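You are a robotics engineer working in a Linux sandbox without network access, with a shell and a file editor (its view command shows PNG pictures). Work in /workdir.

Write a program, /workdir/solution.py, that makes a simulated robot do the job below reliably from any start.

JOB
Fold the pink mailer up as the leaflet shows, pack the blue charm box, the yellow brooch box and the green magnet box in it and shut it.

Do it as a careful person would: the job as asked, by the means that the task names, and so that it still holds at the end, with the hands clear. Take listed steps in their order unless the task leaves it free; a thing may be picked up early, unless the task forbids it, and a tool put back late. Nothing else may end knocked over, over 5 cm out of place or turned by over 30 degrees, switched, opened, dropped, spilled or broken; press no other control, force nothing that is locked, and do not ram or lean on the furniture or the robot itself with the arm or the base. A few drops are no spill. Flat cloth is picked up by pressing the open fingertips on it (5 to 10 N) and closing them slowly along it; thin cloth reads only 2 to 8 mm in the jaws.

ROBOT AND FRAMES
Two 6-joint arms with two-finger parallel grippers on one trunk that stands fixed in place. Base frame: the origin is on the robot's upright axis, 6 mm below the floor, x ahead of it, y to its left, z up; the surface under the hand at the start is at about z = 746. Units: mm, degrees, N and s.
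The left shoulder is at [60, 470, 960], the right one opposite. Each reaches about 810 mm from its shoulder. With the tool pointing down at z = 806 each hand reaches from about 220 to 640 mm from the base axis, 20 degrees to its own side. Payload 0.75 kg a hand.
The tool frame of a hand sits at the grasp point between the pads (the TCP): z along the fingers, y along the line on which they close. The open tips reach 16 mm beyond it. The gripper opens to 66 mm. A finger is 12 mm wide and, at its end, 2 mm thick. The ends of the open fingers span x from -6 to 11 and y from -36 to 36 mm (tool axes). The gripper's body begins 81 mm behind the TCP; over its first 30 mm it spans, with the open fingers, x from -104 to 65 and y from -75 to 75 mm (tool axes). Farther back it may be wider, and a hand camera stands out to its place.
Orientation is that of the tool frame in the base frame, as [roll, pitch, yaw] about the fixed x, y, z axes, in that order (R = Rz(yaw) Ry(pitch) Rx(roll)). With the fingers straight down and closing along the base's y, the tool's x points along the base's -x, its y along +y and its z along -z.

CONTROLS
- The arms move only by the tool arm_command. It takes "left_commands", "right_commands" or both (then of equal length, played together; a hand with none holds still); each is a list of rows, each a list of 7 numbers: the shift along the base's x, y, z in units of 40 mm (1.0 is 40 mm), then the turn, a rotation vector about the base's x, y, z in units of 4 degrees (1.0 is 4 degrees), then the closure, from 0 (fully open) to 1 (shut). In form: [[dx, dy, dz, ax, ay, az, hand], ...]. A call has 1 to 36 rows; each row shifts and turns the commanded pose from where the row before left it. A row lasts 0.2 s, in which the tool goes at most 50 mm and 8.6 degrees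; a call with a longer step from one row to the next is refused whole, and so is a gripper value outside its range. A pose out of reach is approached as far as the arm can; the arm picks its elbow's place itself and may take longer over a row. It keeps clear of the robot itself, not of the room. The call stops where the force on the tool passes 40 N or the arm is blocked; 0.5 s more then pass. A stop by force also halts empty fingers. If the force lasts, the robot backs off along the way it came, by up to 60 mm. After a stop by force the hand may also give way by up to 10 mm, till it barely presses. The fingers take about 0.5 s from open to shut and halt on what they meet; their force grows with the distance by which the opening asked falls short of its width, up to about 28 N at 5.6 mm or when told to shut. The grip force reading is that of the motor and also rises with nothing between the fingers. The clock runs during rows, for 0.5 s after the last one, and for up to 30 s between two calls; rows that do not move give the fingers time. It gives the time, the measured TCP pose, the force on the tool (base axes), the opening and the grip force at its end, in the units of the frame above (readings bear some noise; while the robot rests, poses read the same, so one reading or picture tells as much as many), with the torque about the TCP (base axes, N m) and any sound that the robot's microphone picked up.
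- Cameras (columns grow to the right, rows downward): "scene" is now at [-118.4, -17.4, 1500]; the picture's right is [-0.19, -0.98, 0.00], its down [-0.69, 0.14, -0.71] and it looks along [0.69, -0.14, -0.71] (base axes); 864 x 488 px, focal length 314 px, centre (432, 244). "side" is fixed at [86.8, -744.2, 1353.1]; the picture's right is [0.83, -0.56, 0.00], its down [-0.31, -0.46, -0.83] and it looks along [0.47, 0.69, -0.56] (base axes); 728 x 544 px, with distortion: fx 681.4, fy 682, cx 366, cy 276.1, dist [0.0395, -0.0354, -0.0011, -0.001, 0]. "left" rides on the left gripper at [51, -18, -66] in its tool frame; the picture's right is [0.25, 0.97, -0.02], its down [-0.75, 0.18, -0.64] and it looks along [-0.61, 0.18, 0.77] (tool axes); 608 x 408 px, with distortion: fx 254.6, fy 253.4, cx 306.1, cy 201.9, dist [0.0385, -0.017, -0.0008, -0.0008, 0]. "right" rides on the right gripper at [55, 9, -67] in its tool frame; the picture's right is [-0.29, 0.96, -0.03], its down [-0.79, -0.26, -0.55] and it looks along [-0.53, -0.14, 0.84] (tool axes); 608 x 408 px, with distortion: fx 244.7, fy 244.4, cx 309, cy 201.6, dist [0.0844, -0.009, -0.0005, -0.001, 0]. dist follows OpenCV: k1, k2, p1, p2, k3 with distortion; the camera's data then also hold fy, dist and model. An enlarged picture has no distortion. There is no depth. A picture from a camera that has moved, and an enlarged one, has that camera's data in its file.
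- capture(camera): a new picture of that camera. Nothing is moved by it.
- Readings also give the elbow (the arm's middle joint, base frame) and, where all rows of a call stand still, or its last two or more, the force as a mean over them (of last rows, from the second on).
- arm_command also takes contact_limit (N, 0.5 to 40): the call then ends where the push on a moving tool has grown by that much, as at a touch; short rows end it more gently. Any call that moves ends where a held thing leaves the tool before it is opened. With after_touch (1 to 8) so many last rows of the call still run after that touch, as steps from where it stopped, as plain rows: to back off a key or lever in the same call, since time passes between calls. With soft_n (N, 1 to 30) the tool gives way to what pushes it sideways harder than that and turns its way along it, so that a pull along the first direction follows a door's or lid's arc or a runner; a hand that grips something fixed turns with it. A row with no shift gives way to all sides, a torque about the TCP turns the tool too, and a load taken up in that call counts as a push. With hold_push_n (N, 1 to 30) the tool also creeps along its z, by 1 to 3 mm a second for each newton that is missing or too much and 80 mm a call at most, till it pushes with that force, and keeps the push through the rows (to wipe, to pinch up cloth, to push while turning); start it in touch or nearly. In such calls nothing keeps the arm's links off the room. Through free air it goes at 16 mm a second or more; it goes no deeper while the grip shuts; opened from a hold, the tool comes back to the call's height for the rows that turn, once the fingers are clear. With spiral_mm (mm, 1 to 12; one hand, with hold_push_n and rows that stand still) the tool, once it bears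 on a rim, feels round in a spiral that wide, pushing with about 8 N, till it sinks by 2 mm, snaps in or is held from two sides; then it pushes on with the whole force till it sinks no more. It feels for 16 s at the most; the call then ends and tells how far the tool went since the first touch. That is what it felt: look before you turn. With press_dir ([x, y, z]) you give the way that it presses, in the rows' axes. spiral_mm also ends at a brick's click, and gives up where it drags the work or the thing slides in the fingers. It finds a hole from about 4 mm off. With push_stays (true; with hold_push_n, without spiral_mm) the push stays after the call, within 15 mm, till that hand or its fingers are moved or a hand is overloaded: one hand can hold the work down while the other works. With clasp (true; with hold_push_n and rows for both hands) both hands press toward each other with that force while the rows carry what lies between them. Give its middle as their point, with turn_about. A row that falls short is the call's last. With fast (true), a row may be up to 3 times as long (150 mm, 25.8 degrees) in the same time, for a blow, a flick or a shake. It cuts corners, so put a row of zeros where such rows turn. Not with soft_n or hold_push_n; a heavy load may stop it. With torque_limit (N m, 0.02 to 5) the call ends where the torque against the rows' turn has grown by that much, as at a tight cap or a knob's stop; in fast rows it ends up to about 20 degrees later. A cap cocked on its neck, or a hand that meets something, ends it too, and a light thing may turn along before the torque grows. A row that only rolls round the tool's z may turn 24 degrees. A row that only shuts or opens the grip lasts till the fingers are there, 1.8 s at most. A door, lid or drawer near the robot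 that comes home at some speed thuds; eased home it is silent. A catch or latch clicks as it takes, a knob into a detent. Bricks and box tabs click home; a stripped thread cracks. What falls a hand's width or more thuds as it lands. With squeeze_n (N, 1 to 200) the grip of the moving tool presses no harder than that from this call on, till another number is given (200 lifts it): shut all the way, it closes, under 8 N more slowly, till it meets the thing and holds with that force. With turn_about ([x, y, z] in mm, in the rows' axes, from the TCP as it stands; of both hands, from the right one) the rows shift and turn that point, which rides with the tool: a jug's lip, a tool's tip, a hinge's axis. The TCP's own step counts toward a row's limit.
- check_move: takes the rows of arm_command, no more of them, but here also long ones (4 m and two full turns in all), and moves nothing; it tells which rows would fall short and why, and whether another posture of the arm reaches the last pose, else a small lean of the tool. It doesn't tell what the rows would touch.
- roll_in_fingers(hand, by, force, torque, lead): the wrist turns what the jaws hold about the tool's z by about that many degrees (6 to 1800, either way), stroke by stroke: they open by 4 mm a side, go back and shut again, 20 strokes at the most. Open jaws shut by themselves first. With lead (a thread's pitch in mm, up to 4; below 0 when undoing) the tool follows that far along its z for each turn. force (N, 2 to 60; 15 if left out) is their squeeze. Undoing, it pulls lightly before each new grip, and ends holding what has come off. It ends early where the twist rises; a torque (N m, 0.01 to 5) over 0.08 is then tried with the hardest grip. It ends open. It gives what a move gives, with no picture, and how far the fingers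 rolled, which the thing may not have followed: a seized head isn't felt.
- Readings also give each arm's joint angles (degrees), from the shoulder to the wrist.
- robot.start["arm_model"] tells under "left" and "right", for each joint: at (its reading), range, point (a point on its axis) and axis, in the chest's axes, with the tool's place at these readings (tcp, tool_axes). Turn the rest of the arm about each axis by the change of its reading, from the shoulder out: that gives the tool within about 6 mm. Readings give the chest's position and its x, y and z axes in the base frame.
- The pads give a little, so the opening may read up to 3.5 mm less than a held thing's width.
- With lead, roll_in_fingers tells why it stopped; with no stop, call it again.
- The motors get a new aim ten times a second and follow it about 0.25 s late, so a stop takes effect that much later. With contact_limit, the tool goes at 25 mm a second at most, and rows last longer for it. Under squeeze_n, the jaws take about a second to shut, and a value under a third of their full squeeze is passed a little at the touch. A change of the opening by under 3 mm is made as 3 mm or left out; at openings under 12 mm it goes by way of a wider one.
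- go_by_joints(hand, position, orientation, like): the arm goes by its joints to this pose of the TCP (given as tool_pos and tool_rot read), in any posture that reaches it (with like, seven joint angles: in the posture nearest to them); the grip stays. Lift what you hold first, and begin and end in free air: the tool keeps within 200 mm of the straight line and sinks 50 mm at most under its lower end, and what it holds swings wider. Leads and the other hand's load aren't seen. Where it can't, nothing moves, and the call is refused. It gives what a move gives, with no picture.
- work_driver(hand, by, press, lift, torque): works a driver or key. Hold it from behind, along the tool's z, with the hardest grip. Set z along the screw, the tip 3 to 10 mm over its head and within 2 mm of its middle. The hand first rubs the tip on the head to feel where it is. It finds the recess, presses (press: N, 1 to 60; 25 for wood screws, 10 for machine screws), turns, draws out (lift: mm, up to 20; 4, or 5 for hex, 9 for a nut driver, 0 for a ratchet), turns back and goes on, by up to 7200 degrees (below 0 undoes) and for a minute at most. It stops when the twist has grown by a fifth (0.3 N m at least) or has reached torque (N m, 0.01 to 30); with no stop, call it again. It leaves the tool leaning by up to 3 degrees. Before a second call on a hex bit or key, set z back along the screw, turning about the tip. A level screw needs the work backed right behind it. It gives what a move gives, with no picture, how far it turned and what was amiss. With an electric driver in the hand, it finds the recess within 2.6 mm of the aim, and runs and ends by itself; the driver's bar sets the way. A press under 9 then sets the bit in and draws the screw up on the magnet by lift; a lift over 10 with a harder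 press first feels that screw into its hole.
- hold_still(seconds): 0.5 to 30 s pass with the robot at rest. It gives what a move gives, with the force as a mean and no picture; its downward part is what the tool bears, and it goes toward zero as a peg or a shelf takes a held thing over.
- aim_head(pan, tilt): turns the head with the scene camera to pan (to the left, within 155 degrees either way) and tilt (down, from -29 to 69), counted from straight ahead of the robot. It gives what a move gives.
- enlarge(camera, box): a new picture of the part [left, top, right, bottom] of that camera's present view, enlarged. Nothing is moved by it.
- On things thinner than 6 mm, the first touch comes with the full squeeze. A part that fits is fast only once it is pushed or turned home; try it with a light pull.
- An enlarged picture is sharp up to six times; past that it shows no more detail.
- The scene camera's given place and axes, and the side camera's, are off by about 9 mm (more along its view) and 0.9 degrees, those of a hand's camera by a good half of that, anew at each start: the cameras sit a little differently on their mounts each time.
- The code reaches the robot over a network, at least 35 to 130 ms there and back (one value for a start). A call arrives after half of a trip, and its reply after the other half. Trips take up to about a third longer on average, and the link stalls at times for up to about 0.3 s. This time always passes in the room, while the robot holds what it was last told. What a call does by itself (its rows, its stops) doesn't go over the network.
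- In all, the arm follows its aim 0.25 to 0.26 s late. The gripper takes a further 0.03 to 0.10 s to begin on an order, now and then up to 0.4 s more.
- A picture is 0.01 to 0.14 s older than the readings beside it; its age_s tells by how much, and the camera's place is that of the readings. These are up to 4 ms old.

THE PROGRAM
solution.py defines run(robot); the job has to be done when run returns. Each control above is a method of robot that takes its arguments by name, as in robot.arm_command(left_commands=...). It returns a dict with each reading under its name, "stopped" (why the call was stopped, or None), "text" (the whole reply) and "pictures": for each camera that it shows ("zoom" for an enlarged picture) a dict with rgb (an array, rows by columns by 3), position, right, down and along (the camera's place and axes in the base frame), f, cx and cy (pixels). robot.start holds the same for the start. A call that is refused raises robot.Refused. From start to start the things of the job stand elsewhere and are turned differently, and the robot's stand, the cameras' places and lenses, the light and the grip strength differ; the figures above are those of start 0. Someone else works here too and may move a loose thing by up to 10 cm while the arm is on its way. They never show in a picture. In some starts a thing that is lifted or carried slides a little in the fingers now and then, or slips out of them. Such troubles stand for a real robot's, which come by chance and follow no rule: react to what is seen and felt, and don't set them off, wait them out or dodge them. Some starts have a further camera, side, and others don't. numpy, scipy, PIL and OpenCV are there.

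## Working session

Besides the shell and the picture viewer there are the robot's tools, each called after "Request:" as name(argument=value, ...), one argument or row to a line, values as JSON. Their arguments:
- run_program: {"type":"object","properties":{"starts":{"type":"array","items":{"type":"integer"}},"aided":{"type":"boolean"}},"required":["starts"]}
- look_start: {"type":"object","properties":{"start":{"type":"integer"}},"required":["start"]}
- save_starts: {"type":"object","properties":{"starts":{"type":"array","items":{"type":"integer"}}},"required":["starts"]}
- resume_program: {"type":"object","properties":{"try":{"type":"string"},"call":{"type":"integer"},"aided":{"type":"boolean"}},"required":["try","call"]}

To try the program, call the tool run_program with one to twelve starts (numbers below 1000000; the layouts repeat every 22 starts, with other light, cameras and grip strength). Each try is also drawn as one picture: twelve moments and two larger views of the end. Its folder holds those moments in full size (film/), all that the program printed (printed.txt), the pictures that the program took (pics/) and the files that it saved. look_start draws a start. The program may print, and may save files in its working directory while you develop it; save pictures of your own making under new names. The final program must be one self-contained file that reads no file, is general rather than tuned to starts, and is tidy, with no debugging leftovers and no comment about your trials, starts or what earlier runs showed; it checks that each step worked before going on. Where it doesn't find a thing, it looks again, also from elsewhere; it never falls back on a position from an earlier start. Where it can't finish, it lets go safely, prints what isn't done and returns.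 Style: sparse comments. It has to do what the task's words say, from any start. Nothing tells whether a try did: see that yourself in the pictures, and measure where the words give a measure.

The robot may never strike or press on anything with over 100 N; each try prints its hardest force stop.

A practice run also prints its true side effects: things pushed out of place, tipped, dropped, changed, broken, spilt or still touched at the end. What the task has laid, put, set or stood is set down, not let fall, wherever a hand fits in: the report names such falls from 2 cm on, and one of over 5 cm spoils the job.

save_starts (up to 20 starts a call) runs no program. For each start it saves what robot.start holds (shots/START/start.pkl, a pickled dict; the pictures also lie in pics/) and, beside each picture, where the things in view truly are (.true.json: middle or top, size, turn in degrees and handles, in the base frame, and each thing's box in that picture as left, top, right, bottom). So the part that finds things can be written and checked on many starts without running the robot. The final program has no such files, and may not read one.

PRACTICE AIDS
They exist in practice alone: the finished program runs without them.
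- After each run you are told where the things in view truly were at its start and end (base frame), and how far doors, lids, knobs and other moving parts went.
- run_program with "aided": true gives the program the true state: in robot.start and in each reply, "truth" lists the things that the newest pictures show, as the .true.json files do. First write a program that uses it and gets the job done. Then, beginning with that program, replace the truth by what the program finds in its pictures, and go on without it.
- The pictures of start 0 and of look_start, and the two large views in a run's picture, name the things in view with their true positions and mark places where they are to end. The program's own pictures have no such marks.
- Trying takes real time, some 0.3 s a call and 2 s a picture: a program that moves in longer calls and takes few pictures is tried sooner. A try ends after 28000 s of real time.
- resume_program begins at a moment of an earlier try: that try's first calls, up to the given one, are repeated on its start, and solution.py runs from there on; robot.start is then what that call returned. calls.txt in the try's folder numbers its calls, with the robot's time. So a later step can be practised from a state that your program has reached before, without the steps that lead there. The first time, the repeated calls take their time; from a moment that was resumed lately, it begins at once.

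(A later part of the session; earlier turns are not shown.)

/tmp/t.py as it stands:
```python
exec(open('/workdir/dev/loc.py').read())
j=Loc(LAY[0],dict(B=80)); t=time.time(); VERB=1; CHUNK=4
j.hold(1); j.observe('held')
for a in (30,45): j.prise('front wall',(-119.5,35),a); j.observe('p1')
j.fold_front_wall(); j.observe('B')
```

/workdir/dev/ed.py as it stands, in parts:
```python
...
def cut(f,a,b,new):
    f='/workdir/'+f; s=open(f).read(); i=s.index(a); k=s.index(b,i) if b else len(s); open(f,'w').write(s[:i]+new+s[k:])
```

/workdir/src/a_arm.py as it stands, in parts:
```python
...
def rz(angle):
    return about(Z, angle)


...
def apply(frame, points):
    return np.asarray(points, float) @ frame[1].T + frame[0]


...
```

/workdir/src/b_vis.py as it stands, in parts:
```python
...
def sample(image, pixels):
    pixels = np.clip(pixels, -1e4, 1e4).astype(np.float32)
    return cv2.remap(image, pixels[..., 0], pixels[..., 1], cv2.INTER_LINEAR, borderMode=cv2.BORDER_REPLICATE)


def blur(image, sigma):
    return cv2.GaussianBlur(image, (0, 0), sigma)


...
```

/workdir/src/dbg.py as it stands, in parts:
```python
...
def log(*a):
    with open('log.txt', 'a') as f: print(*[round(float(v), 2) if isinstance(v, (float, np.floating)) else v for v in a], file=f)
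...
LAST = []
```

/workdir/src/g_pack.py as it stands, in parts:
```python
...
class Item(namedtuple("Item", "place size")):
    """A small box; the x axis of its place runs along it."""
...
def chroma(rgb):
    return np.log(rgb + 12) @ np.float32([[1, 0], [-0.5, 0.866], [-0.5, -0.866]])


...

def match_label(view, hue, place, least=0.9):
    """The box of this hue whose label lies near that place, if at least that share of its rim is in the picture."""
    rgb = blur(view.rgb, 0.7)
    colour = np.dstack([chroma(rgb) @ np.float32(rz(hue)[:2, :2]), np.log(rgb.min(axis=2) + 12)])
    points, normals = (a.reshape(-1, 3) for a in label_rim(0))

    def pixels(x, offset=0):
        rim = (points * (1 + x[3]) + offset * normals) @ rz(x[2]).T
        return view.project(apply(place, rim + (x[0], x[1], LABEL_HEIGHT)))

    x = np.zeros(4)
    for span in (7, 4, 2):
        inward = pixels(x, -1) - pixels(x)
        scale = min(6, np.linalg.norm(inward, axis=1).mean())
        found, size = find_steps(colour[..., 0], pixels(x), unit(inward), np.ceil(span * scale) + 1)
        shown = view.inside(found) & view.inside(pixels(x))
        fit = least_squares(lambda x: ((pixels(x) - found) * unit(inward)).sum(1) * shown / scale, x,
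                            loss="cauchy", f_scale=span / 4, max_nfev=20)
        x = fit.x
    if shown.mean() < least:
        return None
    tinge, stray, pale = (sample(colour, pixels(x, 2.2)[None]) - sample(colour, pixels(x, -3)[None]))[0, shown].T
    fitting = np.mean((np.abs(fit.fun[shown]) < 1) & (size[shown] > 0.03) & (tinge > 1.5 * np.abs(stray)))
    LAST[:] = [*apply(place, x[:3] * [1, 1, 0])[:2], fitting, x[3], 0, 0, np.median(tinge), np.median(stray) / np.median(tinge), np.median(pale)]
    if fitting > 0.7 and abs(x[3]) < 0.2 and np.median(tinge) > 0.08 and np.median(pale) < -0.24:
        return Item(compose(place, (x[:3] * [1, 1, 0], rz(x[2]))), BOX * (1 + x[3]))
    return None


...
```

```bash
cd /workdir && cat src/f_fold.py src/c_box.py
```

```text
# ---------------------------------------------------------------- handling card

def tilt_of(R):
    return np.degrees(np.arccos(np.clip(-R[..., 2, 2], -1, 1)))


def shifted(key, by, **changes):
    return key._replace(p=key.p + by, push=np.zeros(3), **changes)


def backed(key, distance, **changes):
    return shifted(key, -distance * key.R[..., 2], **changes)


def leaning(closing, pointing, leans):
    """Hand orientations that close along one axis, each both ways round, and what their lean costs."""
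    R = about(closing, leans) @ np.column_stack([np.cross(closing, pointing), closing, pointing])
    return np.concatenate([R, R @ rz(180)]), np.tile(leans, 2) ** 2 / 300


def between(rows, step=12):
    """Fills in rows of numbers so that none changes by more than a step."""
    rows = np.array(rows, float).reshape(len(rows), -1)
    parts = [np.linspace(a, b, int(np.abs(b - a).max() / step) + 2)[1:] for a, b in zip(rows, rows[1:])]
    return np.concatenate([rows[:1]] + parts)


def sprung(rest, bent):
    """The angle to which a crease springs back."""
    return 0.6 * bent if bent > rest else min(rest, bent + max(12, 0.4 * (rest - bent)))


def side_panels(s):
    return [f"{SIDES[s]} {part}" for part in ("outer wall", "wall top", "inner wall")]


class Folder(Bench):
    def shapes(self, names, rows):
        return [self.mailer.bent(dict(zip(names, row))) for row in between(rows)]

    def hold(self, s):
        """The left hand pins side s to the table: by its flat strip, else by its wall.

        The fingers lie across that wall until the lid needs the room.
        """
        m, arm = self.mailer, self.left
        if s in self.locked:
            u, height, gap, inward = -22, 66.5, 50, 0.15
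            spots, over, tilt, force = ([(91, 0)], 0, 36, 17) if self.items else ([(89, 0)], 18, 62, 20)
        else:
            u, height, gap, inward, over, tilt, force = 0, BOARD, OPEN, 0, 0, 45, 22
            spots = [(v, t) for v in (183, 193, 203, 211) for t in range(-36, 37, 6)]
        R = np.concatenate([fan(rz(t) @ m.place[1] @ X) for _, t in spots])
        v, t = np.repeat(spots, len(R) // len(spots), axis=0).T
        cost = (v - v[0]) / 4 + np.abs(t) / 10 + 1e3 * (v + 33 * cs(np.abs(t))[1] > 219)
        p = apply(m.place, np.c_[0 * v + u, s * v, 0 * v + height])
        key = Key(p + over * R[..., 2] + (5.2 + over / 4) * np.sign(R[:, 2, :1]) * R[..., 0], R, gap, m,
                  -force * m.place[1] @ (Z + s * inward * Y), cost + np.abs(tilt_of(R) - tilt) * (0.2 + 4 * inward))
        keys = [shifted(key, 45 * Z), shifted(key, 10 * Z), shifted(key, 0 * Z), key]
        ways = list(map((yield from self.choose(arm, keys)), keys))
        self.approach(arm, ways[0])
        arm.move(ways[1:2], 50, True)
        arm.move([ways[2], ways[3]._replace(push=key.push / 2)], 25)
        felt = np.linalg.norm(arm.reply["left_force"])
        arm.move([ways[3]._replace(push=key.push * np.clip(14.5 / felt, 0.5, 1))], 25)
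        self.held = s
        log('   hold', felt, np.int_(arm.reply['left_force']), arm.pose[0] - ways[3].p)

    def approach(self, arm, way):
        self.travel(arm, way)

    def rest(self, arm):
        """Takes a hand out of the way and out of the view."""
        p = vec(330, -480 * arm.side, 250)
        if np.linalg.norm(arm.aim[0] - p) > 70:
            roll = np.clip(arm.goal[5], -120, 120) - arm.inverse(p, DOWN)[5]
            self.travel(arm, Way(p, DOWN @ rz(arm.side * roll)))

    def stand_back(self, above, pitch):
        """Turns the right hand's camera on the mailer, from the side or from above."""
        arm, middle = self.right, self.mailer.place[0] + 50 * Z
        sight = unit(vec(0, 0.05, -1) if above else vec(-0.1, 0.66, -0.75))
        R = ry(-bearing(sight[0], -sight[2])) @ rz(90) @ ry(pitch - bearing(sight[1], -sight[2])) @ DOWN
        p = middle - (220 if above else 300) * sight
        if np.linalg.norm(arm.aim[0] - p) > 30 or np.linalg.norm(rotvec(R @ arm.aim[1].T)) > 5 or arm.gap < OPEN:
            self.travel(arm, Way(p, R, OPEN))

    def let_go(self):
        if self.held:
            self.held = None
            self.left.shift(50 * Z)
            self.rest(self.left)

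    def blocked(self, shape, shifts=np.zeros((1, 3))):
        """How badly the mailer would run into other things when shifted by each of these."""
        low = shape.cloud()[::5]
        room = self.clutter.room(low[low[:, 2] < 30] + shifts[:, None])
        return 20 * (np.clip(1 - room / 12, 0, None) ** 2).sum(-1)

    def track(self, goal, swing):
        """The mailer's shapes on its way over the table, round the other things; and how badly it rubs on them."""
        p, Q = self.mailer.place
        detours = np.mgrid[-120:121:10, -160:161:10, 0:1].reshape(3, -1).T
        strides, home = ((detours - detours[:, None]) ** 2).sum(-1) / 200, len(detours) // 2
        count = 3 + int(max(abs(swing) / 9, np.linalg.norm(goal - p) / 25))
        shapes = [self.mailer.moved((p + (goal - p) * t, rz(swing * t) @ Q)) for t in np.linspace(0, 1, count)]
        totals = [1e9 * strides[home]]
        for shape in shapes[1:-1]:
            totals.append((totals[-1] + strides).min(1) + 2 * self.blocked(shape, detours) + strides[home] / 8)
        path, i = shapes[-1:], home
        for shape, total in zip(shapes[-2::-1], totals[::-1]):
            i = (total + strides[i]).argmin()
            path.insert(0, shape.shifted(*detours[i]))
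        rubs = [self.blocked(shape)[0] for shape in path]
        return path, max(rubs) - max(rubs[0], rubs[-1])

    def drag(self, goal, swing):
        """Slides the flat blank with both fingertips pressed on one of its small panels."""
        arm, (R, cost) = self.right, leaning(X, -Z, np.arange(-40, 41, 5))
        spots = [(0, -126, 0), (0, -192, 2), (178, -106, 8), (0, 126, 4), (178, 106, 12)]
        u, v, extra = np.repeat(spots, len(R), axis=0).T
        R, cost = np.tile(R, (len(spots), 1, 1)), np.tile(cost, len(spots)) * 4 + extra
        tips = np.c_[u, v, BOARD + 5.2 * np.abs(R[:, 2, 0])]
        shapes, rub = self.track(goal, swing)
        leads = rz(np.linspace(0, np.clip(swing / 2, -20, 20), len(shapes)))  # the card turns less than the hand
        keys = [Key(apply(m.place, tips), lead @ m.place[1] @ R, OPEN, m, -14 * Z, cost + min(200, 2 * rub))
                for m, lead in zip(shapes, leads)]
        keys = [shifted(keys[0], z * Z) for z in (45, 10, 0)] + keys + [shifted(keys[-1], z * Z) for z in (0, 45)]
        ways = list(map((yield from self.choose(arm, keys)), keys))
        self.approach(arm, ways[0])
        arm.move(ways[1:2], 50, True)
        arm.move([ways[2], ways[2]._replace(push=-7 * Z)], 25)
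        higher = np.clip(arm.pose[0] - ways[2].p, -3, 3) * Z
        pulls = 4.5 * unit(np.gradient([way.p for way in ways[3:-2]], axis=0))
        arm.move([Way(way.p + higher, way.R, OPEN, way.push + pull) for way, pull in zip(ways[3:], pulls)], 35)
        log('   drag', np.degrees(arm.pose[1][2, 1]), arm.reply['right_force'], arm.pose[0] - ways[-3].p, apply(invert(self.mailer.place), ways[2].p))
        self.mailer = keys[-1].mailer
        arm.move([Way(*arm.pose), Way(arm.pose[0] + 45 * Z, arm.pose[1])], 50, True)

    def slide(self, goal, swing):
        """Takes the mailer by its front wall and slides it over the table."""
        R, cost = leaning(X, -Z, np.arange(-45, 46, 5))
        spots = np.repeat([(-56.5, v, 44) for v in (-45, 45)], len(R), axis=0)
        shapes, rub = self.track(goal, swing)
        R, cost = np.r_[R, R], np.r_[cost, cost] + min(200, 2 * rub)
        keys = [Key(apply(m.place, spots), m.place[1] @ R, BOARD, m, cost=cost) for m in shapes]
        yield from self.stroke([backed(keys[0], d, gap=34) for d in (60, 40, 0)], keys, keys[-1:], 0.5, True)

    def shoves(self, place):
        """The ways to bring the mailer to that place."""
        swing = rotvec(place[1] @ self.mailer.place[1].T)[2]
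        shove = self.slide if self.mailer["front wall"] > 75 else self.drag
        return [shove(place[0], angle) for angle in (swing, swing - 360 * np.sign(swing)) if abs(angle) < 240]

    def prise(self, name, edge, angle, force=13, spans=(OPEN,), skew=0):
        """Pinches the flat card between an edge and a fingertip pressed on it, and rocks a panel up by that edge.

        A first, narrower pinch only feels for the edge, so that the second one can reach well over a slit.
        A skewed finger cannot sink into that slit.
        """
        m, arm, panel = self.mailer, self.right, PANELS[name]
        out, axis = (m.place[1] @ rz(skew) @ v for v in (panel.out, panel.axis))
        R, cost = leaning(out, -Z, np.arange(-30, 31, 3))
        edge = m.at(name, *edge, 0) * [1, 1, 0]
        cost = 20 * cost + 3 * max(0, 12 - self.clutter.room(edge + 12 * out)) ** 2  # the finger needs bare table

        def key(finger, x, z, tilt, down=0, gap=OPEN):
            T = about(axis, tilt)
            p = edge + out * x + z * Z - finger * T @ out * (gap + 1) / 2
            return Key(p, T @ R, gap, m.bent({name: max(tilt, m[name])}), -down * Z, cost)

        def tip(finger):
            p, Q = arm.pose
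            p = p + finger * Q[:, 1] * np.sign(Q[:, 1] @ out) * (arm.width + 1) / 2 - edge
            return p @ out, p[2]

        def go(speed, *keys, free=False):
            arm.move(map(pick, keys), speed, free)
            if VERB > 2 and speed < 5: log('     ', vec(*tip(1)), vec(*tip(-1)), arm.width, arm.reply['right_finger_force'], arm.reply['right_force'], 'wall', self.robot.T.get(name, {}).get('now'))

        pick = yield from self.choose(arm, [key(1, 4, 45, -7), key(1, 4, 0, -7), backed(key(-1, -63, 5, angle), 25)]
                                      + [key(-1, -63, 3, tilt, force) for tilt in np.linspace(angle, 0, 4)])
        self.approach(arm, pick(key(1, 4, 45, -7, 0, spans[0])))
        beside, slack, table = 3.5, 12, None
        for span in spans:
            go(40, key(1, beside, 20, -7, 0, span), free=True)
            for beside in beside + vec(0, 1.5, 4, 7):
                go(25, key(1, beside, 13, -7, 0, span), key(1, beside, 9, -7, 0, span), free=True)
                if table is None:
                    go(20, key(1, beside, 3, -7, 0, span), key(1, beside, 3, -7, 8, span))
                    table = tip(1)[1]
                else:
                    go(20, key(1, beside, table + 1, -7, 0, span))
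                go(20, key(1, beside, table, -7, 8, span))
                landed, table = tip(1)
                go(20, key(1, beside, table, -3, 8, span), key(-1, beside - span - 1, table + BOARD, 2, 11, span))
                x, card = tip(-1)
                if card > table + 1.3:
                    break
                table = None
            else:
                raise Trouble(f"the edge of the {name} cannot be felt")
            level = np.degrees((table + 0.9 - card) / span)
            for _ in range(4):
                go(20, *(key(-1, x, card, level, (12 if span < OPEN else force) - less, span) for less in (5, 0)))
                if abs(low := table + 0.8 - tip(1)[1]) < 0.5:
                    break
                level += np.degrees(low / span)
            arm.squeeze = 10
            arm.grip(span - slack)
            log('      gripped', table, landed, vec(*tip(1)), x, vec(*tip(-1)), arm.reply['right_finger_force'], arm.reply['right_force'])
            if span < OPEN:
                beside, slack = beside + tip(1)[0] + 1.5 - landed, 10
                arm.squeeze = 1  # opening the jaws under this push would jolt the arm
                arm.shift(12 * Z)
                arm.squeeze = 200
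        push = -force * (Z + out / 3)
        for tilt in np.linspace(1, angle, 8):
            go(5, key(-1, x, card, level + tilt, 0, arm.width)._replace(gap=OPEN - (10 if tilt < 20 else 13.5), push=push))
            push *= min(1, 33 / np.linalg.norm(arm.reply["right_force"]))
            arm.squeeze = 19
        log('      rocked', arm.width, arm.reply['right_finger_force'], np.int_(arm.reply['right_force']), self.robot.T.get(name, {}).get('now'))
        arm.squeeze = 200
        loose = key(-1, x, card, level + angle)
        go(40, loose, backed(loose, 25))

    def stroke(self, coming, there, back, dwell, grip=False, slow=0):
        """Comes up to the card, leads it there (the last keys slowly), lets the crease set and leads it back."""
        arm = self.right
        leaving = [backed(back[-1], distance, gap=26 if grip else back[-1].gap) for distance in (0, 45)]
        pick = yield from self.choose(arm, coming + there + back + leaving)
        self.approach(arm, pick(coming[0]))
        arm.move([pick(coming[1])], 50, True)
        arm.move(map(pick, coming[2:]), 35)
        if grip:
            arm.grip(0)
        self.peek("met")
        arm.move(map(pick, there[:len(there) - slow]), 60)
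        if slow:
            arm.move(map(pick, there[-slow:]), 2.5)
        self.robot.hold_still(seconds=dwell)
        self.peek("set")
        arm.move(map(pick, back), 60)
        self.mailer = back[-1].mailer
        arm.move(map(pick, leaving), 60)

    def bend(self, name, spot, pointing, leans, names, there, back, dwell=8, scoop=0, push=None, lift=0):
        """Takes a panel by its faces and leads it there and back.

        A low one is first scooped up to an angle. With lift, the closing fingers draw the lid that much upright.
        """
        m, panel = self.mailer, PANELS[name]
        R, cost = leaning(Z, pointing, leans)
        edge = m.at(name, *vec(*spot, 0) + (panel.length - (vec(*spot, 0) - panel.origin) @ panel.out) * panel.out)
        low = scoop and m[name] < scoop and edge[2] < 90
        gap = 40 if low else 34 + 1.2 * lift

        def key(shape):
            shape = shape.bent({"lid": shape["lid"] + lift})
            return Key(shape.at(name, *spot, 0), shape.frame(name)[1] @ R, BOARD, shape, cost=cost)

        keys = list(map(key, self.shapes(names, [[scoop if low and n == name else m[n] for n in names]] + there)))
        first = keys[0]
        coming = [backed(first, distance, gap=gap) for distance in (60, 40, 0)]
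        if low:
            out, under = m.place[1] @ panel.out, min(edge[2], 20)
            raised = shifted(first, first.mailer.normal(name) * (gap - BOARD) / 2, gap=gap)
            outside = edge + 9 * out + (5 - under + 5.2 * np.abs(first.R[:, 2, :1])) * Z
            beside = shifted(raised, outside - first.p, mailer=m)
            coming = [shifted(beside, 35 * Z), shifted(beside, 10 * Z), beside,
                      shifted(beside, -(9 + under) * out), raised, first]
        if push:
            keys = [k._replace(push=-np.interp(k.mailer[names[0]], *push) * Z) for k in keys]
        back = list(map(key, self.shapes(names, there[-1:] + back)))
        yield from self.stroke(coming, keys, back, dwell, True, 2 * bool(push))

    def raise_front_wall(self, v):
        return self.bend("front wall", (-101, v), X, np.arange(-40, 41, 5), ["front wall"], [[128]], [[80]], 3, 70)

    def press_front_wall(self, v, most):
        """Folds the raised wall so far over that it springs back to upright."""
        name = "front wall"
        R = self.mailer.place[1] @ np.concatenate([
            about(X, lean) @ ry(-tilt) @ rz(np.arange(0, 360, 30)) @ DOWN
            for lean in range(-30, 31, 15) for tilt in range(10, 61, 10)])

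        def key(shape, clear=0):
            n = shape.normal(name)
            p = shape.at(name, -109, v, -BOARD / 2 - clear) - (np.abs(n @ R) @ vec(5.2, 2, 0))[:, None] * n
            return Key(p, R, 0, shape, -np.interp(shape[name], [125, 150], [0, 9]) * Z)

        yield from self.stroke([key(self.mailer, clear) for clear in (30, 12, 0)],
                               list(map(key, self.shapes([name], [self.mailer[name], most - 9, most]))),
                               [key(shape, 4) for shape in self.shapes([name], [most - 6, 86])], 7, slow=2)

    def fold_back_wall(self, most):
        """Leads the back wall by the lid, which is bent back out of the way by it."""
        names = ["back wall", "lid", "right lid wing"]
        rows = [(10, 14, 45), (45, 16, 45), (80, 12, 10), (102, 6, 0), (112, -20, 0), (140, -70, 0), (most, 68 - most, 0)]
        return self.bend(names[2], (182, -106), Y, np.arange(-40, 41, 5), names,
                         [row for row in rows if row[0] > self.mailer[names[0]]], [(125, -70, -5), (96, -50, -8)],
                         7, 45, ([85, 102, 150], [2, 8, 10]))

    def fold_ear(self, s, end, most):
        names = [f"{ENDS[end]} wall", f"{SIDES[s]} {ENDS[end]} ear"]
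        ear = self.mailer[names[1]]
        return self.bend(names[1], (98 * end, 124 * s), -end * X, s * end * np.arange(-30, 86, 5), names,
                         [(90, min(most, ear + 20)), (90, most)], [(92, sprung(ear, most))], 8 if most > 90 else 3)

    def raise_side(self, s):
        names = side_panels(s)
        return self.bend(names[2], (0, 198 * s), -s * Y, np.arange(-40, 41, 5), names,
                         [(max(20, self.mailer[names[0]]), 8, 42), (84, 9, 36)], [(50, 2, 22)], 4, 50)

    def roll_side(self, s):
        """One finger tips the inner wall over the ears; both then pinch it and draw its tabs down into the slots."""
        m, arm = self.mailer, self.right
        names, out, home = side_panels(s), s * m.place[1] @ Y, self.clicks + 2
        R, cost = leaning(out, -Z, np.arange(-30, 31, 5))

        def key(outer, top, inner, along, tilt):
            shape, T = m.bent(dict(zip(names, (outer, top, inner)))), about(np.cross(Z, out), tilt)
            tip = shape.at(names[2], 0, s * (163.2 + along), -BOARD / 2)
            gap = min(OPEN, (m.at("bottom", 0, s * 95, 0) - tip) @ out + 2 * max(0, tilt + 3))
            return Key(tip + T @ out * gap / 2, T @ R, gap, shape, cost=3 * cost)

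        rows = np.array([(47, 0, 22, 32, 55), (90, 4, 24, 32, 45), (90, 30, 30, 34, 28), (90, 60, 36, 41, 10),
                         (90, 95, 45, 50, -6), (90, 85, 75, 43, -6), (90, 70, 110, 42, -3)])
        now, totals = [m[n] for n in names], rows[:, :3].sum(1)
        first = now + [np.interp(sum(now), totals, column) for column in rows[:, 3:].T]
        keys = [key(*row) for row in between([first, *rows[totals > np.clip(sum(now), 100, 240)]], 10)]
        keys = [shifted(keys[0], d * (out if sum(now) < 150 else Z)) for d in (40, 18)] + keys
        leaving = [backed(keys[-1], d, gap=56) for d in (0, 50)]
        pick = yield from self.choose(arm, keys + leaving)
        self.travel(arm, pick(keys[0]))
        arm.move([pick(keys[1])], 50, True)
        arm.move(map(pick, keys[2:3] + keys[3:-8]), 40)
        arm.move(map(pick, keys[3:][-8:]), 20)
        arm.grip(0)
        self.peek("pinched")
        pinch = keys[-1]._replace(gap=0)
        if arm.width > 13:  # the tabs have caught on the floor
            arm.move([pick(key(90, 70, 110, 42, 8)._replace(p=pinch.p, gap=0)), pick(pinch)])
        for arm.squeeze, down, push in ((6, 2, 6), (9, 5, 13), (12, 8, 20)):
            if self.clicks < home:
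                arm.move([pick(pinch._replace(p=pinch.p - down * Z, push=-push * Z))], 10)
                self.peek("pushed")
        if self.clicks >= home:
            self.locked.add(s)
        arm.squeeze, self.mailer = 200, pinch.mailer
        arm.move([Way(*arm.pose, 56), pick(leaving[-1])], 60)

    def fold_wing(self, s, most, lift):
        """Towards the end of this stroke the hand presses the flap back."""
        names, flap = [f"{SIDES[s]} lid wing", "tuck flap"], self.mailer["tuck flap"]
        rows = [(angle, flap if angle < 125 else -55) for angle in (min(most, 124), min(most, 126), most)]
        return self.bend(names[0], (192, 120 * s), -X, s * np.arange(15, 61, 5), names,
                         rows, rows[1::-1] + [(sprung(self.mailer[names[0]], most), flap)], lift=lift)

    def fold_flap(self, s, most):
        return self.bend("tuck flap", (268, 30 * s), -X, s * np.arange(0, 61, 5), ["tuck flap"], [[most]], [[most * 0.6]])

    def shut(self):
        """One finger pushes the lid over while the other steers its flap behind the front wall."""
        m, arm = self.mailer, self.right
        ahead = -m.place[1] @ X
        R, cost = leaning(ahead, -Z, np.arange(-40, 41, 5))

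        def key(lid, flap, tilt, gap):
            shape, T = m.bent({"lid": lid, "tuck flap": flap}), about(np.cross(ahead, Z), tilt)
            tip = shape.at("lid", np.interp(lid, [-35, 0, 25], [218, 205, 180]), 0, -BOARD / 2)
            return Key(tip + T @ ahead * (gap + 2) / 2, T @ R, gap, shape, cost=cost)

        flap, lid = m["tuck flap"], np.clip(m["lid"], 30, 56)
        tipping, tucking = ([key(*row) for row in between(rows)] for rows in (
            [(m["lid"], flap, 40, 0), (lid, flap, 102 - lid, 0), (lid, flap, 102 - lid, OPEN),
             (lid, flap, 66 - lid, OPEN), (lid, 118, 46 - lid, 46)],
            [(lid + 3, 124, 43 - lid, 41), (60, 124, -14, 41), (72, 118, -12, 43), (74, 110, -6, 52), (77, 100, 16, 54), (90, 90, 8, 52)]))
        keys = [shifted(tipping[0], -d * m.normal("lid") + d * Z / 2) for d in (30, 14)] + tipping + tucking
        away = shifted(keys[-1], 60 * Z)
        pick = yield from self.choose(arm, keys + [away])
        self.travel(arm, pick(keys[0]))
        arm.move([pick(keys[1])], 50, True)
        arm.move(map(pick, tipping), 40)
        arm.move(map(pick, tucking), 40)
        arm.move([pick(keys[-1]._replace(push=-9 * Z))])
        self.robot.hold_still(seconds=10)
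        self.mailer = away.mailer
        arm.move([pick(away)], 40)

# ---------------------------------------------------------------- the mailer

SIDES = {1: "left", -1: "right"}
ENDS = {1: "back", -1: "front"}


class Panel:
    """One panel of the blank. Its crease runs through origin, across the direction out."""

    def __init__(self, parent, origin, out, outline):
        self.parent, self.origin, self.out = parent, vec(*origin, 0), out
        self.axis = np.cross(out, Z)
        hull = cv2.convexHull(np.float32(outline))[:, 0].astype(float)
        self.outline = np.c_[hull, np.zeros(len(hull))]
        self.length = ((self.outline - self.origin) @ out).max()
        grid = np.mgrid[tuple(slice(a + 2, b, 5) for a, b in zip(hull.min(0), hull.max(0)))].reshape(2, -1).T
        inner = [(u, v, 0) for u, v in grid if cv2.pointPolygonTest(np.float32(hull), (u, v), False) > 0]
        rim = [np.linspace(a, b, int(np.linalg.norm(b - a) / 4) + 2)
               for a, b in zip(self.outline, np.roll(self.outline, 1, axis=0))]
        self.cloud = np.concatenate([inner] + rim)


def make_panels():
    """The flat blank: x runs from the middle of its bottom towards the lid, y to the left."""
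    def across(*half):
        return [(u, s * v) for u, v in half for s in SIDES]

    panels = {"bottom": Panel(None, (0, 0), X, across((-56.5, 93.3), (56.5, 93.3))),
              "front wall": Panel("bottom", (-56.5, 0), -X, across((-56.5, 90.5), (-119.5, 90.5))),
              "back wall": Panel("bottom", (56.5, 0), X, across((56.5, 90.5), (119.5, 90.5))),
              "lid": Panel("back wall", (119.5, 0), X, across((119.5, 83), (229.3, 83))),
              "tuck flap": Panel("lid", (229.3, 0), X, across((229.3, 77.5), (269, 77.5), (281, 72.5), (286, 60)))}
    ear = [(60, 89.8), (117.4, 89.8), (115.5, 118), (101.6, 142.6), (64, 142.6)]
    wing = [(123.5, 82), (128, 101.8), (140.6, 116.4), (155.2, 127.8), (168.8, 136.2), (203.8, 136.2), (222.6, 82)]
    for s, side in SIDES.items():
        for name, parent, outline in (
                ("front ear", "front wall", [(-u, v) for u, v in ear]),
                ("back ear", "back wall", ear),
                ("outer wall", "bottom", [(-58, 93.3), (58, 93.3), (58, 156.3), (-58, 156.3)]),
                ("wall top", side + " outer wall", [(-58, 156.3), (58, 156.3), (54, 163.2), (-54, 163.2)]),
                ("inner wall", side + " wall top", [(-53.9, 163.2), (53.9, 163.2), (50.9, 224.3), (-50.9, 224.3)]),
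                ("lid wing", "lid", wing)):
            panels[f"{side} {name}"] = Panel(parent, (0, s * outline[0][1]), s * Y, [(u, s * v) for u, v in outline])
    return panels


PANELS = make_panels()


class Mailer:
    """The mailer's place on the table and the angles of its creases."""

    def __init__(self, place, angles=None):
        self.place = place
        self.angles = {name: 0.0 for name in list(PANELS)[1:]} | (angles or {})
        self.frames = {"bottom": compose(place, (Z * BOARD / 2, np.eye(3)))}

    def __getitem__(self, name):
        return self.angles[name]

    def bent(self, angles):
        return Mailer(self.place, self.angles | angles)

    def moved(self, place):
        return Mailer(place, self.angles)

    def shifted(self, x, y, swing):
        return self.moved((self.place[0] + (x, y, 0), rz(self.heading + swing)))

    def frame(self, name):
        """Takes points of a panel from the flat blank to the world."""
        if name not in self.frames:
            panel = PANELS[name]
            R = about(panel.axis, self[name])
            self.frames[name] = compose(self.frame(panel.parent), (panel.origin - R @ panel.origin, R))
        return self.frames[name]

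    def at(self, name, *point):
        return apply(self.frame(name), point)

    def normal(self, name):
        """The way that a panel's inner face looks."""
        return self.frame(name)[1][:, 2]

    def cloud(self, names=PANELS):
        return np.concatenate([apply(self.frame(name), PANELS[name].cloud) for name in names])

    def corners(self):
        return np.concatenate([apply(self.frame(name), panel.outline) for name, panel in PANELS.items()])

    @property
    def heading(self):
        return bearing(self.place[1][1, 0], self.place[1][0, 0])
```

```bash
cd /workdir && cat dev/lab.py && cat dev/ed.py && cat r.sh && cat dev/ck.py && cat dev/job.py && cat src/dbg.py
```

```text
from ck import *
from multiprocessing import Pool
def one(f):
    d=pickle.load(open(f,'rb')); v=mk(d); out=[]
    for k,(n,h) in enumerate(HUES.items()):
        t=d['T'].get(n)
        if not t: continue
        c=vec(*t.get('centre',t.get('top'))[:2],0)-d['M0']
        for r,pl in enumerate(spot_labels(v,h)):
            LAST.clear(); it=match_label(v,h,pl)
            if LAST: out.append((f[14:-4],k,r,np.linalg.norm(LAST[:2]-c[:2]),*LAST[2:],it is not None))
    return out
if __name__=='__main__':
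    fs=sorted(glob.glob('/workdir/runs/089_*/b*.pkl')+glob.glob('/workdir/runs/080_*/b*.pkl'))
    fs=[f for i,f in enumerate(fs) if (i%3==0 and 'start57' not in f) or ('start57' in f and f[-7:-4]<'503') or '59/b497' in f]
    print(len(fs)); cv2.setNumThreads(1)
    with Pool(2) as P: R=sum(P.map(one,fs),[])
    pickle.dump(R,open('/tmp/lab.pkl','wb'))
def sub(f,*pairs):
    f='/workdir/'+f; s=open(f).read()
    for a,b in zip(pairs[::2],pairs[1::2]):
        assert s.count(a)==1,(f,a,s.count(a)); s=s.replace(a,b)
    open(f,'w').write(s)
def cut(f,a,b,new):
    f='/workdir/'+f; s=open(f).read(); i=s.index(a); k=s.index(b,i) if b else len(s); open(f,'w').write(s[:i]+new+s[k:])
#!/bin/bash
cd /workdir; python3 ${1:-dev/t.py} "${@:2}" 2>&1 | grep -v '^  File\|~~\|\^^'
import re,glob,sys,time,pickle
for _f in sorted(glob.glob('/workdir/src/[a-z]_*.py'))+['/workdir/src/dbg.py','/workdir/exp/h.py']: exec(compile(open(_f).read(),_f,'exec'))
def log(*a): print(*[round(float(v),1) if isinstance(v,(float,np.floating)) else v for v in a])
class Fake:
    start={}; Refused=Exception
def load(p): return begin(Fake(),p)
sys.path.insert(0,'/workdir/dev'); from util import sheet
def mk(d):
    v=View.__new__(View); v.rgb=np.float32(d['rgb']); v.frame,v.focal,v.centre=d['frame'],d['focal'],d['centre']; v.dist=d.get('dist',np.zeros(5)); v.size=vec(*v.rgb.shape[1::-1]); return v
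from ck import *
import ck,sim
ck.CHUNK=99; ck.VERB=0
notes=[]
def note(*a):
    s=' '.join(str(round(min(v,9999)) if isinstance(v,(float,np.floating)) else v) for v in a).strip()
    if s.startswith('place'):
        if a[2]>70: notes.append(f'[{a[1]} {a[2]:.0f} {a[3][0]:.0f},{a[3][1]:.0f},{a[4]:.0f}]')
    elif s.startswith('>'): cur[0]=s[2:].replace('the ','')
    elif s.startswith('plan'): notes.append(cur[0]+re.search(r':\d+\[.*?\]',s)[0])
    elif s.startswith(('TROUBLE','travel')): notes.append(cur[0]+' '+s)
cur=[""]; ck.log=note; ck.print=lambda *a: 0
def go(path,seed):
    rng=np.random.default_rng(seed); j=load(path); sim.offline(j,False); del j.approach; notes.clear(); t0=time.time()
    j.left.base=j.right.base; j.left.goal=j.left.joints=j.left.inverse(vec(330,500,300),DOWN)
    def move(arm,path,speed=60,free=False):
        steps=arm.trace(path,arm.goal)
        if joint_margin(steps[1:,:6]).min()<-1.5: raise OutOfReach('cannot follow')
        arm.play(steps,speed,free)
    def play(arm,steps,speed,free):
        arm.goal=arm.joints=steps[-1,:6]; arm.gap=arm.width=steps[-1,6]; arm.push=steps[-1,7:]; arm.clicks+=1; arm.reply=arm.reply|{'left_force':[0,0,15]}
    Arm.move=move; Arm.play=play; Fake.hold_still=lambda s,**k: {'left_force':[0,0,20]}; j.robot=Fake(); Aided.approach=Aided.travel
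    def observe(s):
        s.stand_back(False,10 if len(s.locked)==2 else 24); r=dict(s.result)
        for n in r:
            if 'ear' in n and len(r)==1: r[n]=min(92,s.mailer[n])
            elif 'back ear' in n: r[n]=ear
            elif 'front ear' in n: r[n]=-16
            elif n=='lid' and r[n]<0: r[n]=lid
            elif n=='tuck flap' and 0<r[n]<80: r[n]=61
        s.mailer=s.before=s.before.moved(s.mailer.place).bent(r).shifted(*rng.normal(size=2)*2,rng.normal()*.6); s.result={}
    ear,lid=rng.uniform(-43,-26),rng.uniform(-53,-44)
    def prise(s,*a):
        g=Folder.prise(s,*a); yield next(g)
        old=Arm.move
        def stop(*a): raise ZeroDivisionError
        Arm.move=stop
        try: next(g)
        except ZeroDivisionError: pass
        Arm.move=old
    Aided.observe=observe; Aided.prise=prise; Aided.packing_steps=lambda s: (s.items.update(a=0) for _ in [0] if s.left is j.left and s.items.update(a=0))
    try: j.settle(FRONT); j.work(); end='ok'
    except Trouble as e: end='FAIL '+str(e)
    print(path,end,round(time.time()-t0),'s',' | '.join(notes),flush=True)
if __name__=='__main__':
  for a in sys.argv[2:]:
    d=glob.glob('/workdir/runs/'+a)[0]; c=re.search(r' (c\d+) ',open(d+'/log.txt').read())[1]; go(os.path.basename(d)+'/'+c,int(sys.argv[1]))
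import pickle, os, time, faulthandler
_WD = open("watchdog.txt", "a")
from PIL import Image
np.set_printoptions(precision=1, suppress=True, linewidth=200)
_T0 = time.time()
def log(*a):
    with open('log.txt', 'a') as f: print(*[round(float(v), 2) if isinstance(v, (float, np.floating)) else v for v in a], file=f)
class Rec:
    def __init__(s, robot): s._r = robot; s.start = robot.start; s.Refused = robot.Refused; s.n = 0; s.T = {}; s.t = 0; s.note(robot.start)
    def note(s, r):
        s.t = r.get('time', s.t)
        for t in r.get('truth') or []: s.T[t['name'].replace('pink mailer ', '')] = dict(t, n=s.n)
    def __getattr__(s, k):
        def f(**kw):
            faulthandler.dump_traceback_later(1200, exit=True, file=_WD)
            if time.time() - _T0 > 14000: log('WATCHDOG'); raise SystemExit
            s.n += 1; r = getattr(s._r, k)(**kw); s.note(r)
            if k == 'arm_command':
                x = [l for l in r['text'].split('\n') if not l.startswith(('time', 'left_', 'left joints allow', 'right_', 'right joints allow', 'chest', 'head', 'stops so'))]
                if x: log('   !', s.n, str(x)[:130])
            return r
        return f
SH = {'front wall': 'F', 'back wall': 'B', 'lid': 'lid', 'tuck flap': 'tuck'}
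for _s in ('left', 'right'):
    for _a, _b in (('front ear', 'fe'), ('back ear', 'be'), ('outer wall', 'o'), ('wall top', 't'), ('inner wall', 'i'), ('lid wing', 'w')): SH[_s + ' ' + _a] = _s[0].upper() + _b
def truth(robot):
    T = robot.T
    if 'pink mailer' not in T: return ''
    m = T['pink mailer']
    return f"M{[int(v) for v in m['centre']]} y{m['yaw']+90:.0f} t{m['tilt']} " + ' '.join(f"{b}={T[a]['now']:.0f}{'' if T[a]['n']==robot.n else '?'}" for a, b in SH.items() if a in T and abs(T[a]['now']) > .5)
class _P(pickle.Pickler):
    def persistent_id(s, o):
        if isinstance(o, Rec): return 'robot'
        if isinstance(o, type) and o.__module__ == Rec.__module__: return o.__name__
def save(robot, name, obj):
    n = robot.n + getattr(Rec, 'base', 0)
    with open(f'{name}.pkl', 'wb') as f: _P(f).dump((n, obj))
    log('CHECKPOINT', name, os.path.basename(os.getcwd()), 'call', n, 't', robot.t, 'real', round(time.time() - _T0))
def restore(robot, path):
    u = pickle.Unpickler(open(f'/workdir/runs/{path}.pkl', 'rb')); u.persistent_load = lambda k: robot if k == 'robot' else globals()[k]
    Rec.base, obj = u.load(); return obj
def snap(robot, side, p, r, tag):
    px = side.project(np.array(p)); k = r * side.focal[0] / np.linalg.norm(p - side.frame[0]); k = np.clip(k, 60, 360); s = vec(k, k * .747) * 2; c = np.clip(px - s / 2, 0, side.size - s)
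    im = robot.enlarge(camera='side', box=[float(v) for v in (*c, *c + s)])['pictures']['zoom']['rgb']
    Image.fromarray(im).save(f's{robot.n:03d}_{tag}.jpg')


Arm.push = np.zeros(3)
def shot(robot, head, p, tag, r=60):
    v = head.zoom([p + r * X, p - r * X, p + r * Y, p - r * Y]); c = v.project(p).astype(int); k = int(r * v.focal[0] / np.linalg.norm(p - v.frame[0]))
    Image.fromarray(np.uint8(v.rgb)).crop((c[0] - k * 1.25, c[1] - k, c[0] + k * 1.25, c[1] + k)).save(f's{robot.n:03d}_{tag}.jpg')


VERB = 1
def log_plan(b, arm, keys, picks, costs):
    def why(k, i):
        w = way_of(k, i); q = arm.inverse(w.p, w.R); sh = b.crowding(arm, q, k.gap, b.surroundings(arm, k.mailer)); n = sh.argmax()
        j = np.minimum(q - JOINT_LOW, JOINT_HIGH - q).argmin()
        if joint_margin(q) <= 0 or awkwardness(q) > sh.max() ** 2: return f"q{j + 1}={q[j]:.0f}"
        c = arm_balls(arm, q, k.gap)[0][n]
        return (['fing'] * 48 + ['rail'] * 7 + ['motor', 'mount', 'mount', 'cam', 'wrist', 'wrist'] + ['fore'] * 3)[n] + '(%.0f,%.0f,%.0f)' % tuple(c)
    worst = int(np.argmax(costs)); n = len(keys); sel = sorted(set(np.linspace(0, n - 1, min(n, 7)).astype(int)) | {worst})
    if VERB or max(costs) > 150: log('   plan', arm.name[0], ' '.join(f"{np.degrees(np.arccos(-keys[t].R[picks[t]][2, 2])):.0f}@{bearing(-keys[t].R[picks[t]][1, 2], -keys[t].R[picks[t]][0, 2]):.0f}" + (f":{costs[t]:.0f}" if costs[t] > 25 else '') + (f"[{t}/{n} {why(keys[t], picks[t])}]" if t == worst and costs[t] > 40 else '') for t in sel))
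def log_travel(b, arm, steps, gap, tree):
    w = b.crowding(arm, steps, gap, tree, 14).max(-1)
    if w.max() > 8: log('   travel short', np.int_([w[0], w.max(), w[-1]]), w.argmax(), len(w))
def show(m):
    return f"({m.place[0][0]:.0f},{m.place[0][1]:.0f}{',z%.0f' % m.place[0][2] if m.place[0][2] > 1 else ''}) y{m.heading:.0f} " + ' '.join(f"{b}={m[a]:.0f}" for a, b in SH.items() if abs(m[a]) > 1.5)
CHUNK = 8
Arm.squeeze = 200
Arm.clicks = 0
Bench.spare = 0; Job.last = None; Arm.wary = 0
_show=show
def show(m): return re.sub(r' ([LR](fe|be|o)|F|B)=(8[89]|9[012])\b| [LR]t=80 [LR]i=(99|100)','',_show(m))
SQ, SLACK, RC = 10, 6, 7
EDGE = 79
FOLLOW = 1
LAST = []
```

```bash
cd /workdir && sed -n 1,135p src/b_vis.py && ls runs | tail -30
```

```text
# ---------------------------------------------------------------- cameras

BOARD = 3.0
HALF_OUTLINE = [
    [(-119.5, 12), (-119.5, 90.5)], [(-117.4, 92), (-115.5, 118), (-101.6, 142.6), (-64, 142.6)],
    [(-58, 144), (-58, 157.8)], [(-53.9, 163), (-50.9, 224.3), (-41, 224.3)], [(-18, 224.3), (18, 224.3)],
    [(41, 224.3), (50.9, 224.3), (53.9, 163)], [(58, 157.8), (58, 144)],
    [(64, 142.6), (101.6, 142.6), (115.5, 118), (117.2, 95)],
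    [(128, 101.8), (140.6, 116.4), (155.2, 127.8), (168.8, 136.2), (203.8, 136.2), (222.2, 84)],
    [(232, 77.5), (268, 77.5)], [(286, 60), (286, 0)]]
HALF_SLOTS = [[(41, 89.1), (18, 89.1)], [(18, 84.7), (41, 84.7)],
              [(-18, 89.1), (-41, 89.1)], [(-41, 84.7), (-18, 84.7)]]


class View:
    """A picture with its camera's pose (frame) and lens."""

    def __init__(self, picture):
        self.rgb = np.asarray(picture["rgb"]).astype(np.float32)
        axes = np.column_stack([picture["right"], picture["down"], picture["along"]])
        self.told = (vec(*picture["position"]), Rotation.from_matrix(axes).as_matrix())
        self.frame = (self.told[0] - TABLE, self.told[1])
        self.focal = vec(picture["f"], picture.get("fy", picture["f"]))
        self.centre = vec(picture["cx"], picture["cy"]) - 0.5
        self.dist = vec(*picture.get("dist", np.zeros(5)))
        self.size = vec(*self.rgb.shape[1::-1])

    def project(self, points, frame=None):
        p, R = frame or self.frame
        local = (points - p) @ R
        xy = local[..., :2] / np.maximum(local[..., 2:], 1.0)
        if self.dist.any():
            k1, k2, p1, p2, _ = self.dist
            r2 = np.minimum((xy * xy).sum(-1, keepdims=True), 3)
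            xy = xy * (1 + k1 * r2 + k2 * r2 * r2 + 2 * np.clip(xy @ [p2, p1], -0.1, 0.1)[..., None]) + r2 * [p2, p1]
        return xy * self.focal + self.centre

    def inside(self, pixels, border=4):
        return ((pixels > border) & (pixels < self.size - 1 - border)).all(-1)

    def box(self, points):
        """The part of the picture to enlarge so that it holds these points."""
        pixels = self.project(np.asarray(points))
        size = self.size * np.clip((np.ptp(pixels, axis=0) / self.size).max(), 1 / 6, 1)
        corner = np.clip((pixels.min(0) + pixels.max(0) - size) / 2, 0, self.size - size)
        return [float(v) for v in (*corner, *corner + size)]

    def grid(self, corner, shape, step, height):
        """The pixels of a level grid whose rows run along x and whose columns run along y."""
        i, j = np.indices(shape)
        return self.project(np.dstack([corner[0] + i * step, corner[1] + j * step, 0 * i + height]))

    def plan(self, *grid):
        pixels = self.grid(*grid)
        return sample(self.rgb, pixels) * self.inside(pixels, 0)[..., None]


def sample(image, pixels):
    pixels = np.clip(pixels, -1e4, 1e4).astype(np.float32)
    return cv2.remap(image, pixels[..., 0], pixels[..., 1], cv2.INTER_LINEAR, borderMode=cv2.BORDER_REPLICATE)


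def blur(image, sigma):
    return cv2.GaussianBlur(image, (0, 0), sigma)


def pinkness(rgb):
    return np.log(rgb + 12) @ np.float32([1, -2, 1])


def robot_mask(rgb, size, grow):
    """Where the black robot shows."""
    level = blur(rgb, 1).max(axis=2)
    dark = np.uint8(level < 0.42 * np.percentile(level, 75))
    dark = cv2.morphologyEx(dark, cv2.MORPH_OPEN, np.ones((size, size)))
    return cv2.dilate(dark, np.ones((grow, grow)))


def nudged(frame, x):
    return frame[0] + x[:3], turn(x[3:6]) @ frame[1]


def find_steps(image, pixels, normals, span, dark_bias=False):
    """The strongest fall of the image along each normal: its place and its size."""
    s = np.arange(-span, span + 0.1, 0.5)
    profile = sample(image, pixels[:, None] + normals[:, None] * s[:, None])
    fall = np.zeros_like(profile)
    fall[:, 2:-2] = profile[:, :-4] - profile[:, 4:]
    merit = fall * (1 - 0.4 * np.abs(s) / span)
    if dark_bias:
        merit /= (np.roll(profile, -4, axis=1) + 10) ** 1.5
    best = merit.argmax(axis=1)
    size = fall[np.arange(len(best)), best]
    weight = np.clip(fall - 0.4 * size[:, None], 0, None) * (np.abs(s - s[best, None]) < 2.6)
    return pixels + normals * (weight @ s / (weight.sum(axis=1) + 1e-9))[:, None], size


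def edge_samples(lines):
    points, normals = [], []
    for line in lines:
        for a, b in zip(np.array(line), np.array(line[1:])):
            d, length = unit(b - a), np.linalg.norm(b - a)
            for t in np.linspace(2.5, length - 2.5, int(length / 3.5)):
                for s in (1, -1):
                    points.append([*(a + d * t) * [1, s], BOARD])
                    normals.append([-d[1], d[0] * s, 0])
    return np.array(points), np.array(normals)


def match_outline(view, frame, spans):
    """Refines the camera's pose in the frame of the flat blank. Also gives that pose's weight matrix."""
    chroma = blur(view.rgb, 0.5) @ np.float32([1, -2, 1])
    hidden = robot_mask(view.rgb, 9, 11)
    for span in spans:
        points, outward = edge_samples(HALF_OUTLINE + (HALF_SLOTS if span < 6 else []))
        pixels = view.project(points, frame)
        along = unit(view.project(points + np.cross(outward, Z), frame) - pixels)
        normals = along[:, ::-1] * [-1, 1]
        normals *= np.sign(((view.project(points + outward, frame) - pixels) * normals).sum(1))[:, None]
        found, size = find_steps(chroma, pixels, normals, span)
        use = view.inside(pixels) & (size > 7) & (sample(hidden, found[None])[0] == 0)
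        if use.sum() < 60:
            raise Trouble("too little of the blank is in view")

        def misses(x):
            off = view.project(points[use], nudged(frame, x)) - found[use]
            return np.r_[(off * normals[use]).sum(1), x[:3] * (0.3 if span > 8 else 0.01)]

        fit = least_squares(misses, np.zeros(6), loss="cauchy", f_scale=max(0.5, span / 8), max_nfev=25)
        frame = nudged(frame, fit.x)
    if np.mean(np.abs(fit.fun) < 0.7) < 0.75:
        raise Trouble("the blank's outline does not match")
    return frame, np.linalg.cholesky(fit.jac.T @ fit.jac + 1e-6 * np.eye(6)).T


083_start53
084_start53
085_start53
086_start53
087_start53
088_start53
089_start55
089_start56
089_start57
089_start58
089_start59
089_start60
089_start61
089_start62
089_start63
089_start64
089_start65
089_start67
090_start66
090_start68
090_start69
090_start70
090_start71
090_start72
090_start78
090_start79
090_start81
090_start83
090_start86
090_start87
```

```bash
cd /workdir && python3 - <<'P'
import sys; sys.path.insert(0,'dev')
from ed import *
cut('src/g_pack.py','def match_label','    points, normals = (a.reshape','''def match_label(view, hue, place, least=0.8):
    """The box of this hue whose label lies near that place, if at least that share of its rim is seen."""
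    rgb = blur(view.rgb, 0.7)
    colour = chroma(rgb) @ np.float32(rz(hue)[:2, :2])
''')
cut('src/g_pack.py','    if shown.mean() < least:','        return Item(compose','''    if shown.mean() < least:
        return None
    tinge, stray, *shade = np.concatenate([(sample(image, pixels(x, 2.2)[None]) - sample(image, pixels(x, -3)[None]))[0].T
                                           for image in (colour, np.log(rgb + 12))])
    fitting = shown & (np.abs(fit.fun) < 1) & (size > 0.03) & (tinge > 1.5 * np.abs(stray))
    LAST[:] = [*apply(place, x[:3] * [1, 1, 0])[:2], fitting.mean(), x[3], shown.mean(), 0, np.median(tinge[shown]), np.median(np.max(shade, axis=0)[shown]), np.median(np.min(shade, axis=0)[shown])]
    if fitting.mean() >= least and abs(x[3]) < 0.2 and np.median(tinge[fitting]) > 0.08 > np.median(np.max(shade, axis=0)[fitting]):
''')
P
cat dev/t.py; ls runs/090_start81 | tail -30; time ./r.sh dev/lab.py
```

```text
from ck import *
import ck,sim
j=load('090_start79/c128'); t=time.time()
P,rub=j.track(vec(400,-205,0),-54)
for m in P: print(show(m)[:15],j.blocked(m),end='; ')
print(rub,time.time()-t); t=time.time(); pl=j.best_place(BACK); print(j.trip_price(pl),time.time()-t)
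import re
for d in sorted(glob.glob('/workdir/runs/090_*')+glob.glob('/workdir/runs/089_*')):
    L=open(d+'/log.txt').read().split('\n'); c=None; o=[]; want=None
    for l in L:
        if m:=re.match(r'  place .* \[\s*(\S+)\s+(\S+)\s+\S+\s*\] (\S+)',l):
            j=load(os.path.basename(d)+'/'+c); pl=(vec(float(m[1]),float(m[2]),0),rz(float(m[3])))
            if np.linalg.norm(pl[0]-j.mailer.place[0])>6:
                sw=rotvec(pl[1]@j.mailer.place[1].T)[2]
                o.append('%s %.0f/%.0f'%(l[8:12],min(j.track(pl[0],a)[1] for a in (sw,sw-360*np.sign(sw)) if abs(a)<240),j.trip_price(pl)))
        elif m:=re.match(r'  (c\d+) ',l): c=m[1]
    print(d[-2:],o)
v228.pkl
v249.pkl
v261.pkl
v274.pkl
v287.pkl
v299.pkl
v312.pkl
v316.pkl
v328.pkl
v335.pkl
v356.pkl
v368.pkl
v380.pkl
v392.pkl
v404.pkl
v416.pkl
v428.pkl
v440.pkl
v452.pkl
v456.pkl
v461.pkl
v480.pkl
v499.pkl
v506.pkl
v512.pkl
v518.pkl
v524.pkl
v530.pkl
v536.pkl
watchdog.txt
72
real	2m27.310s
user	4m43.780s
sys	0m6.432s
```

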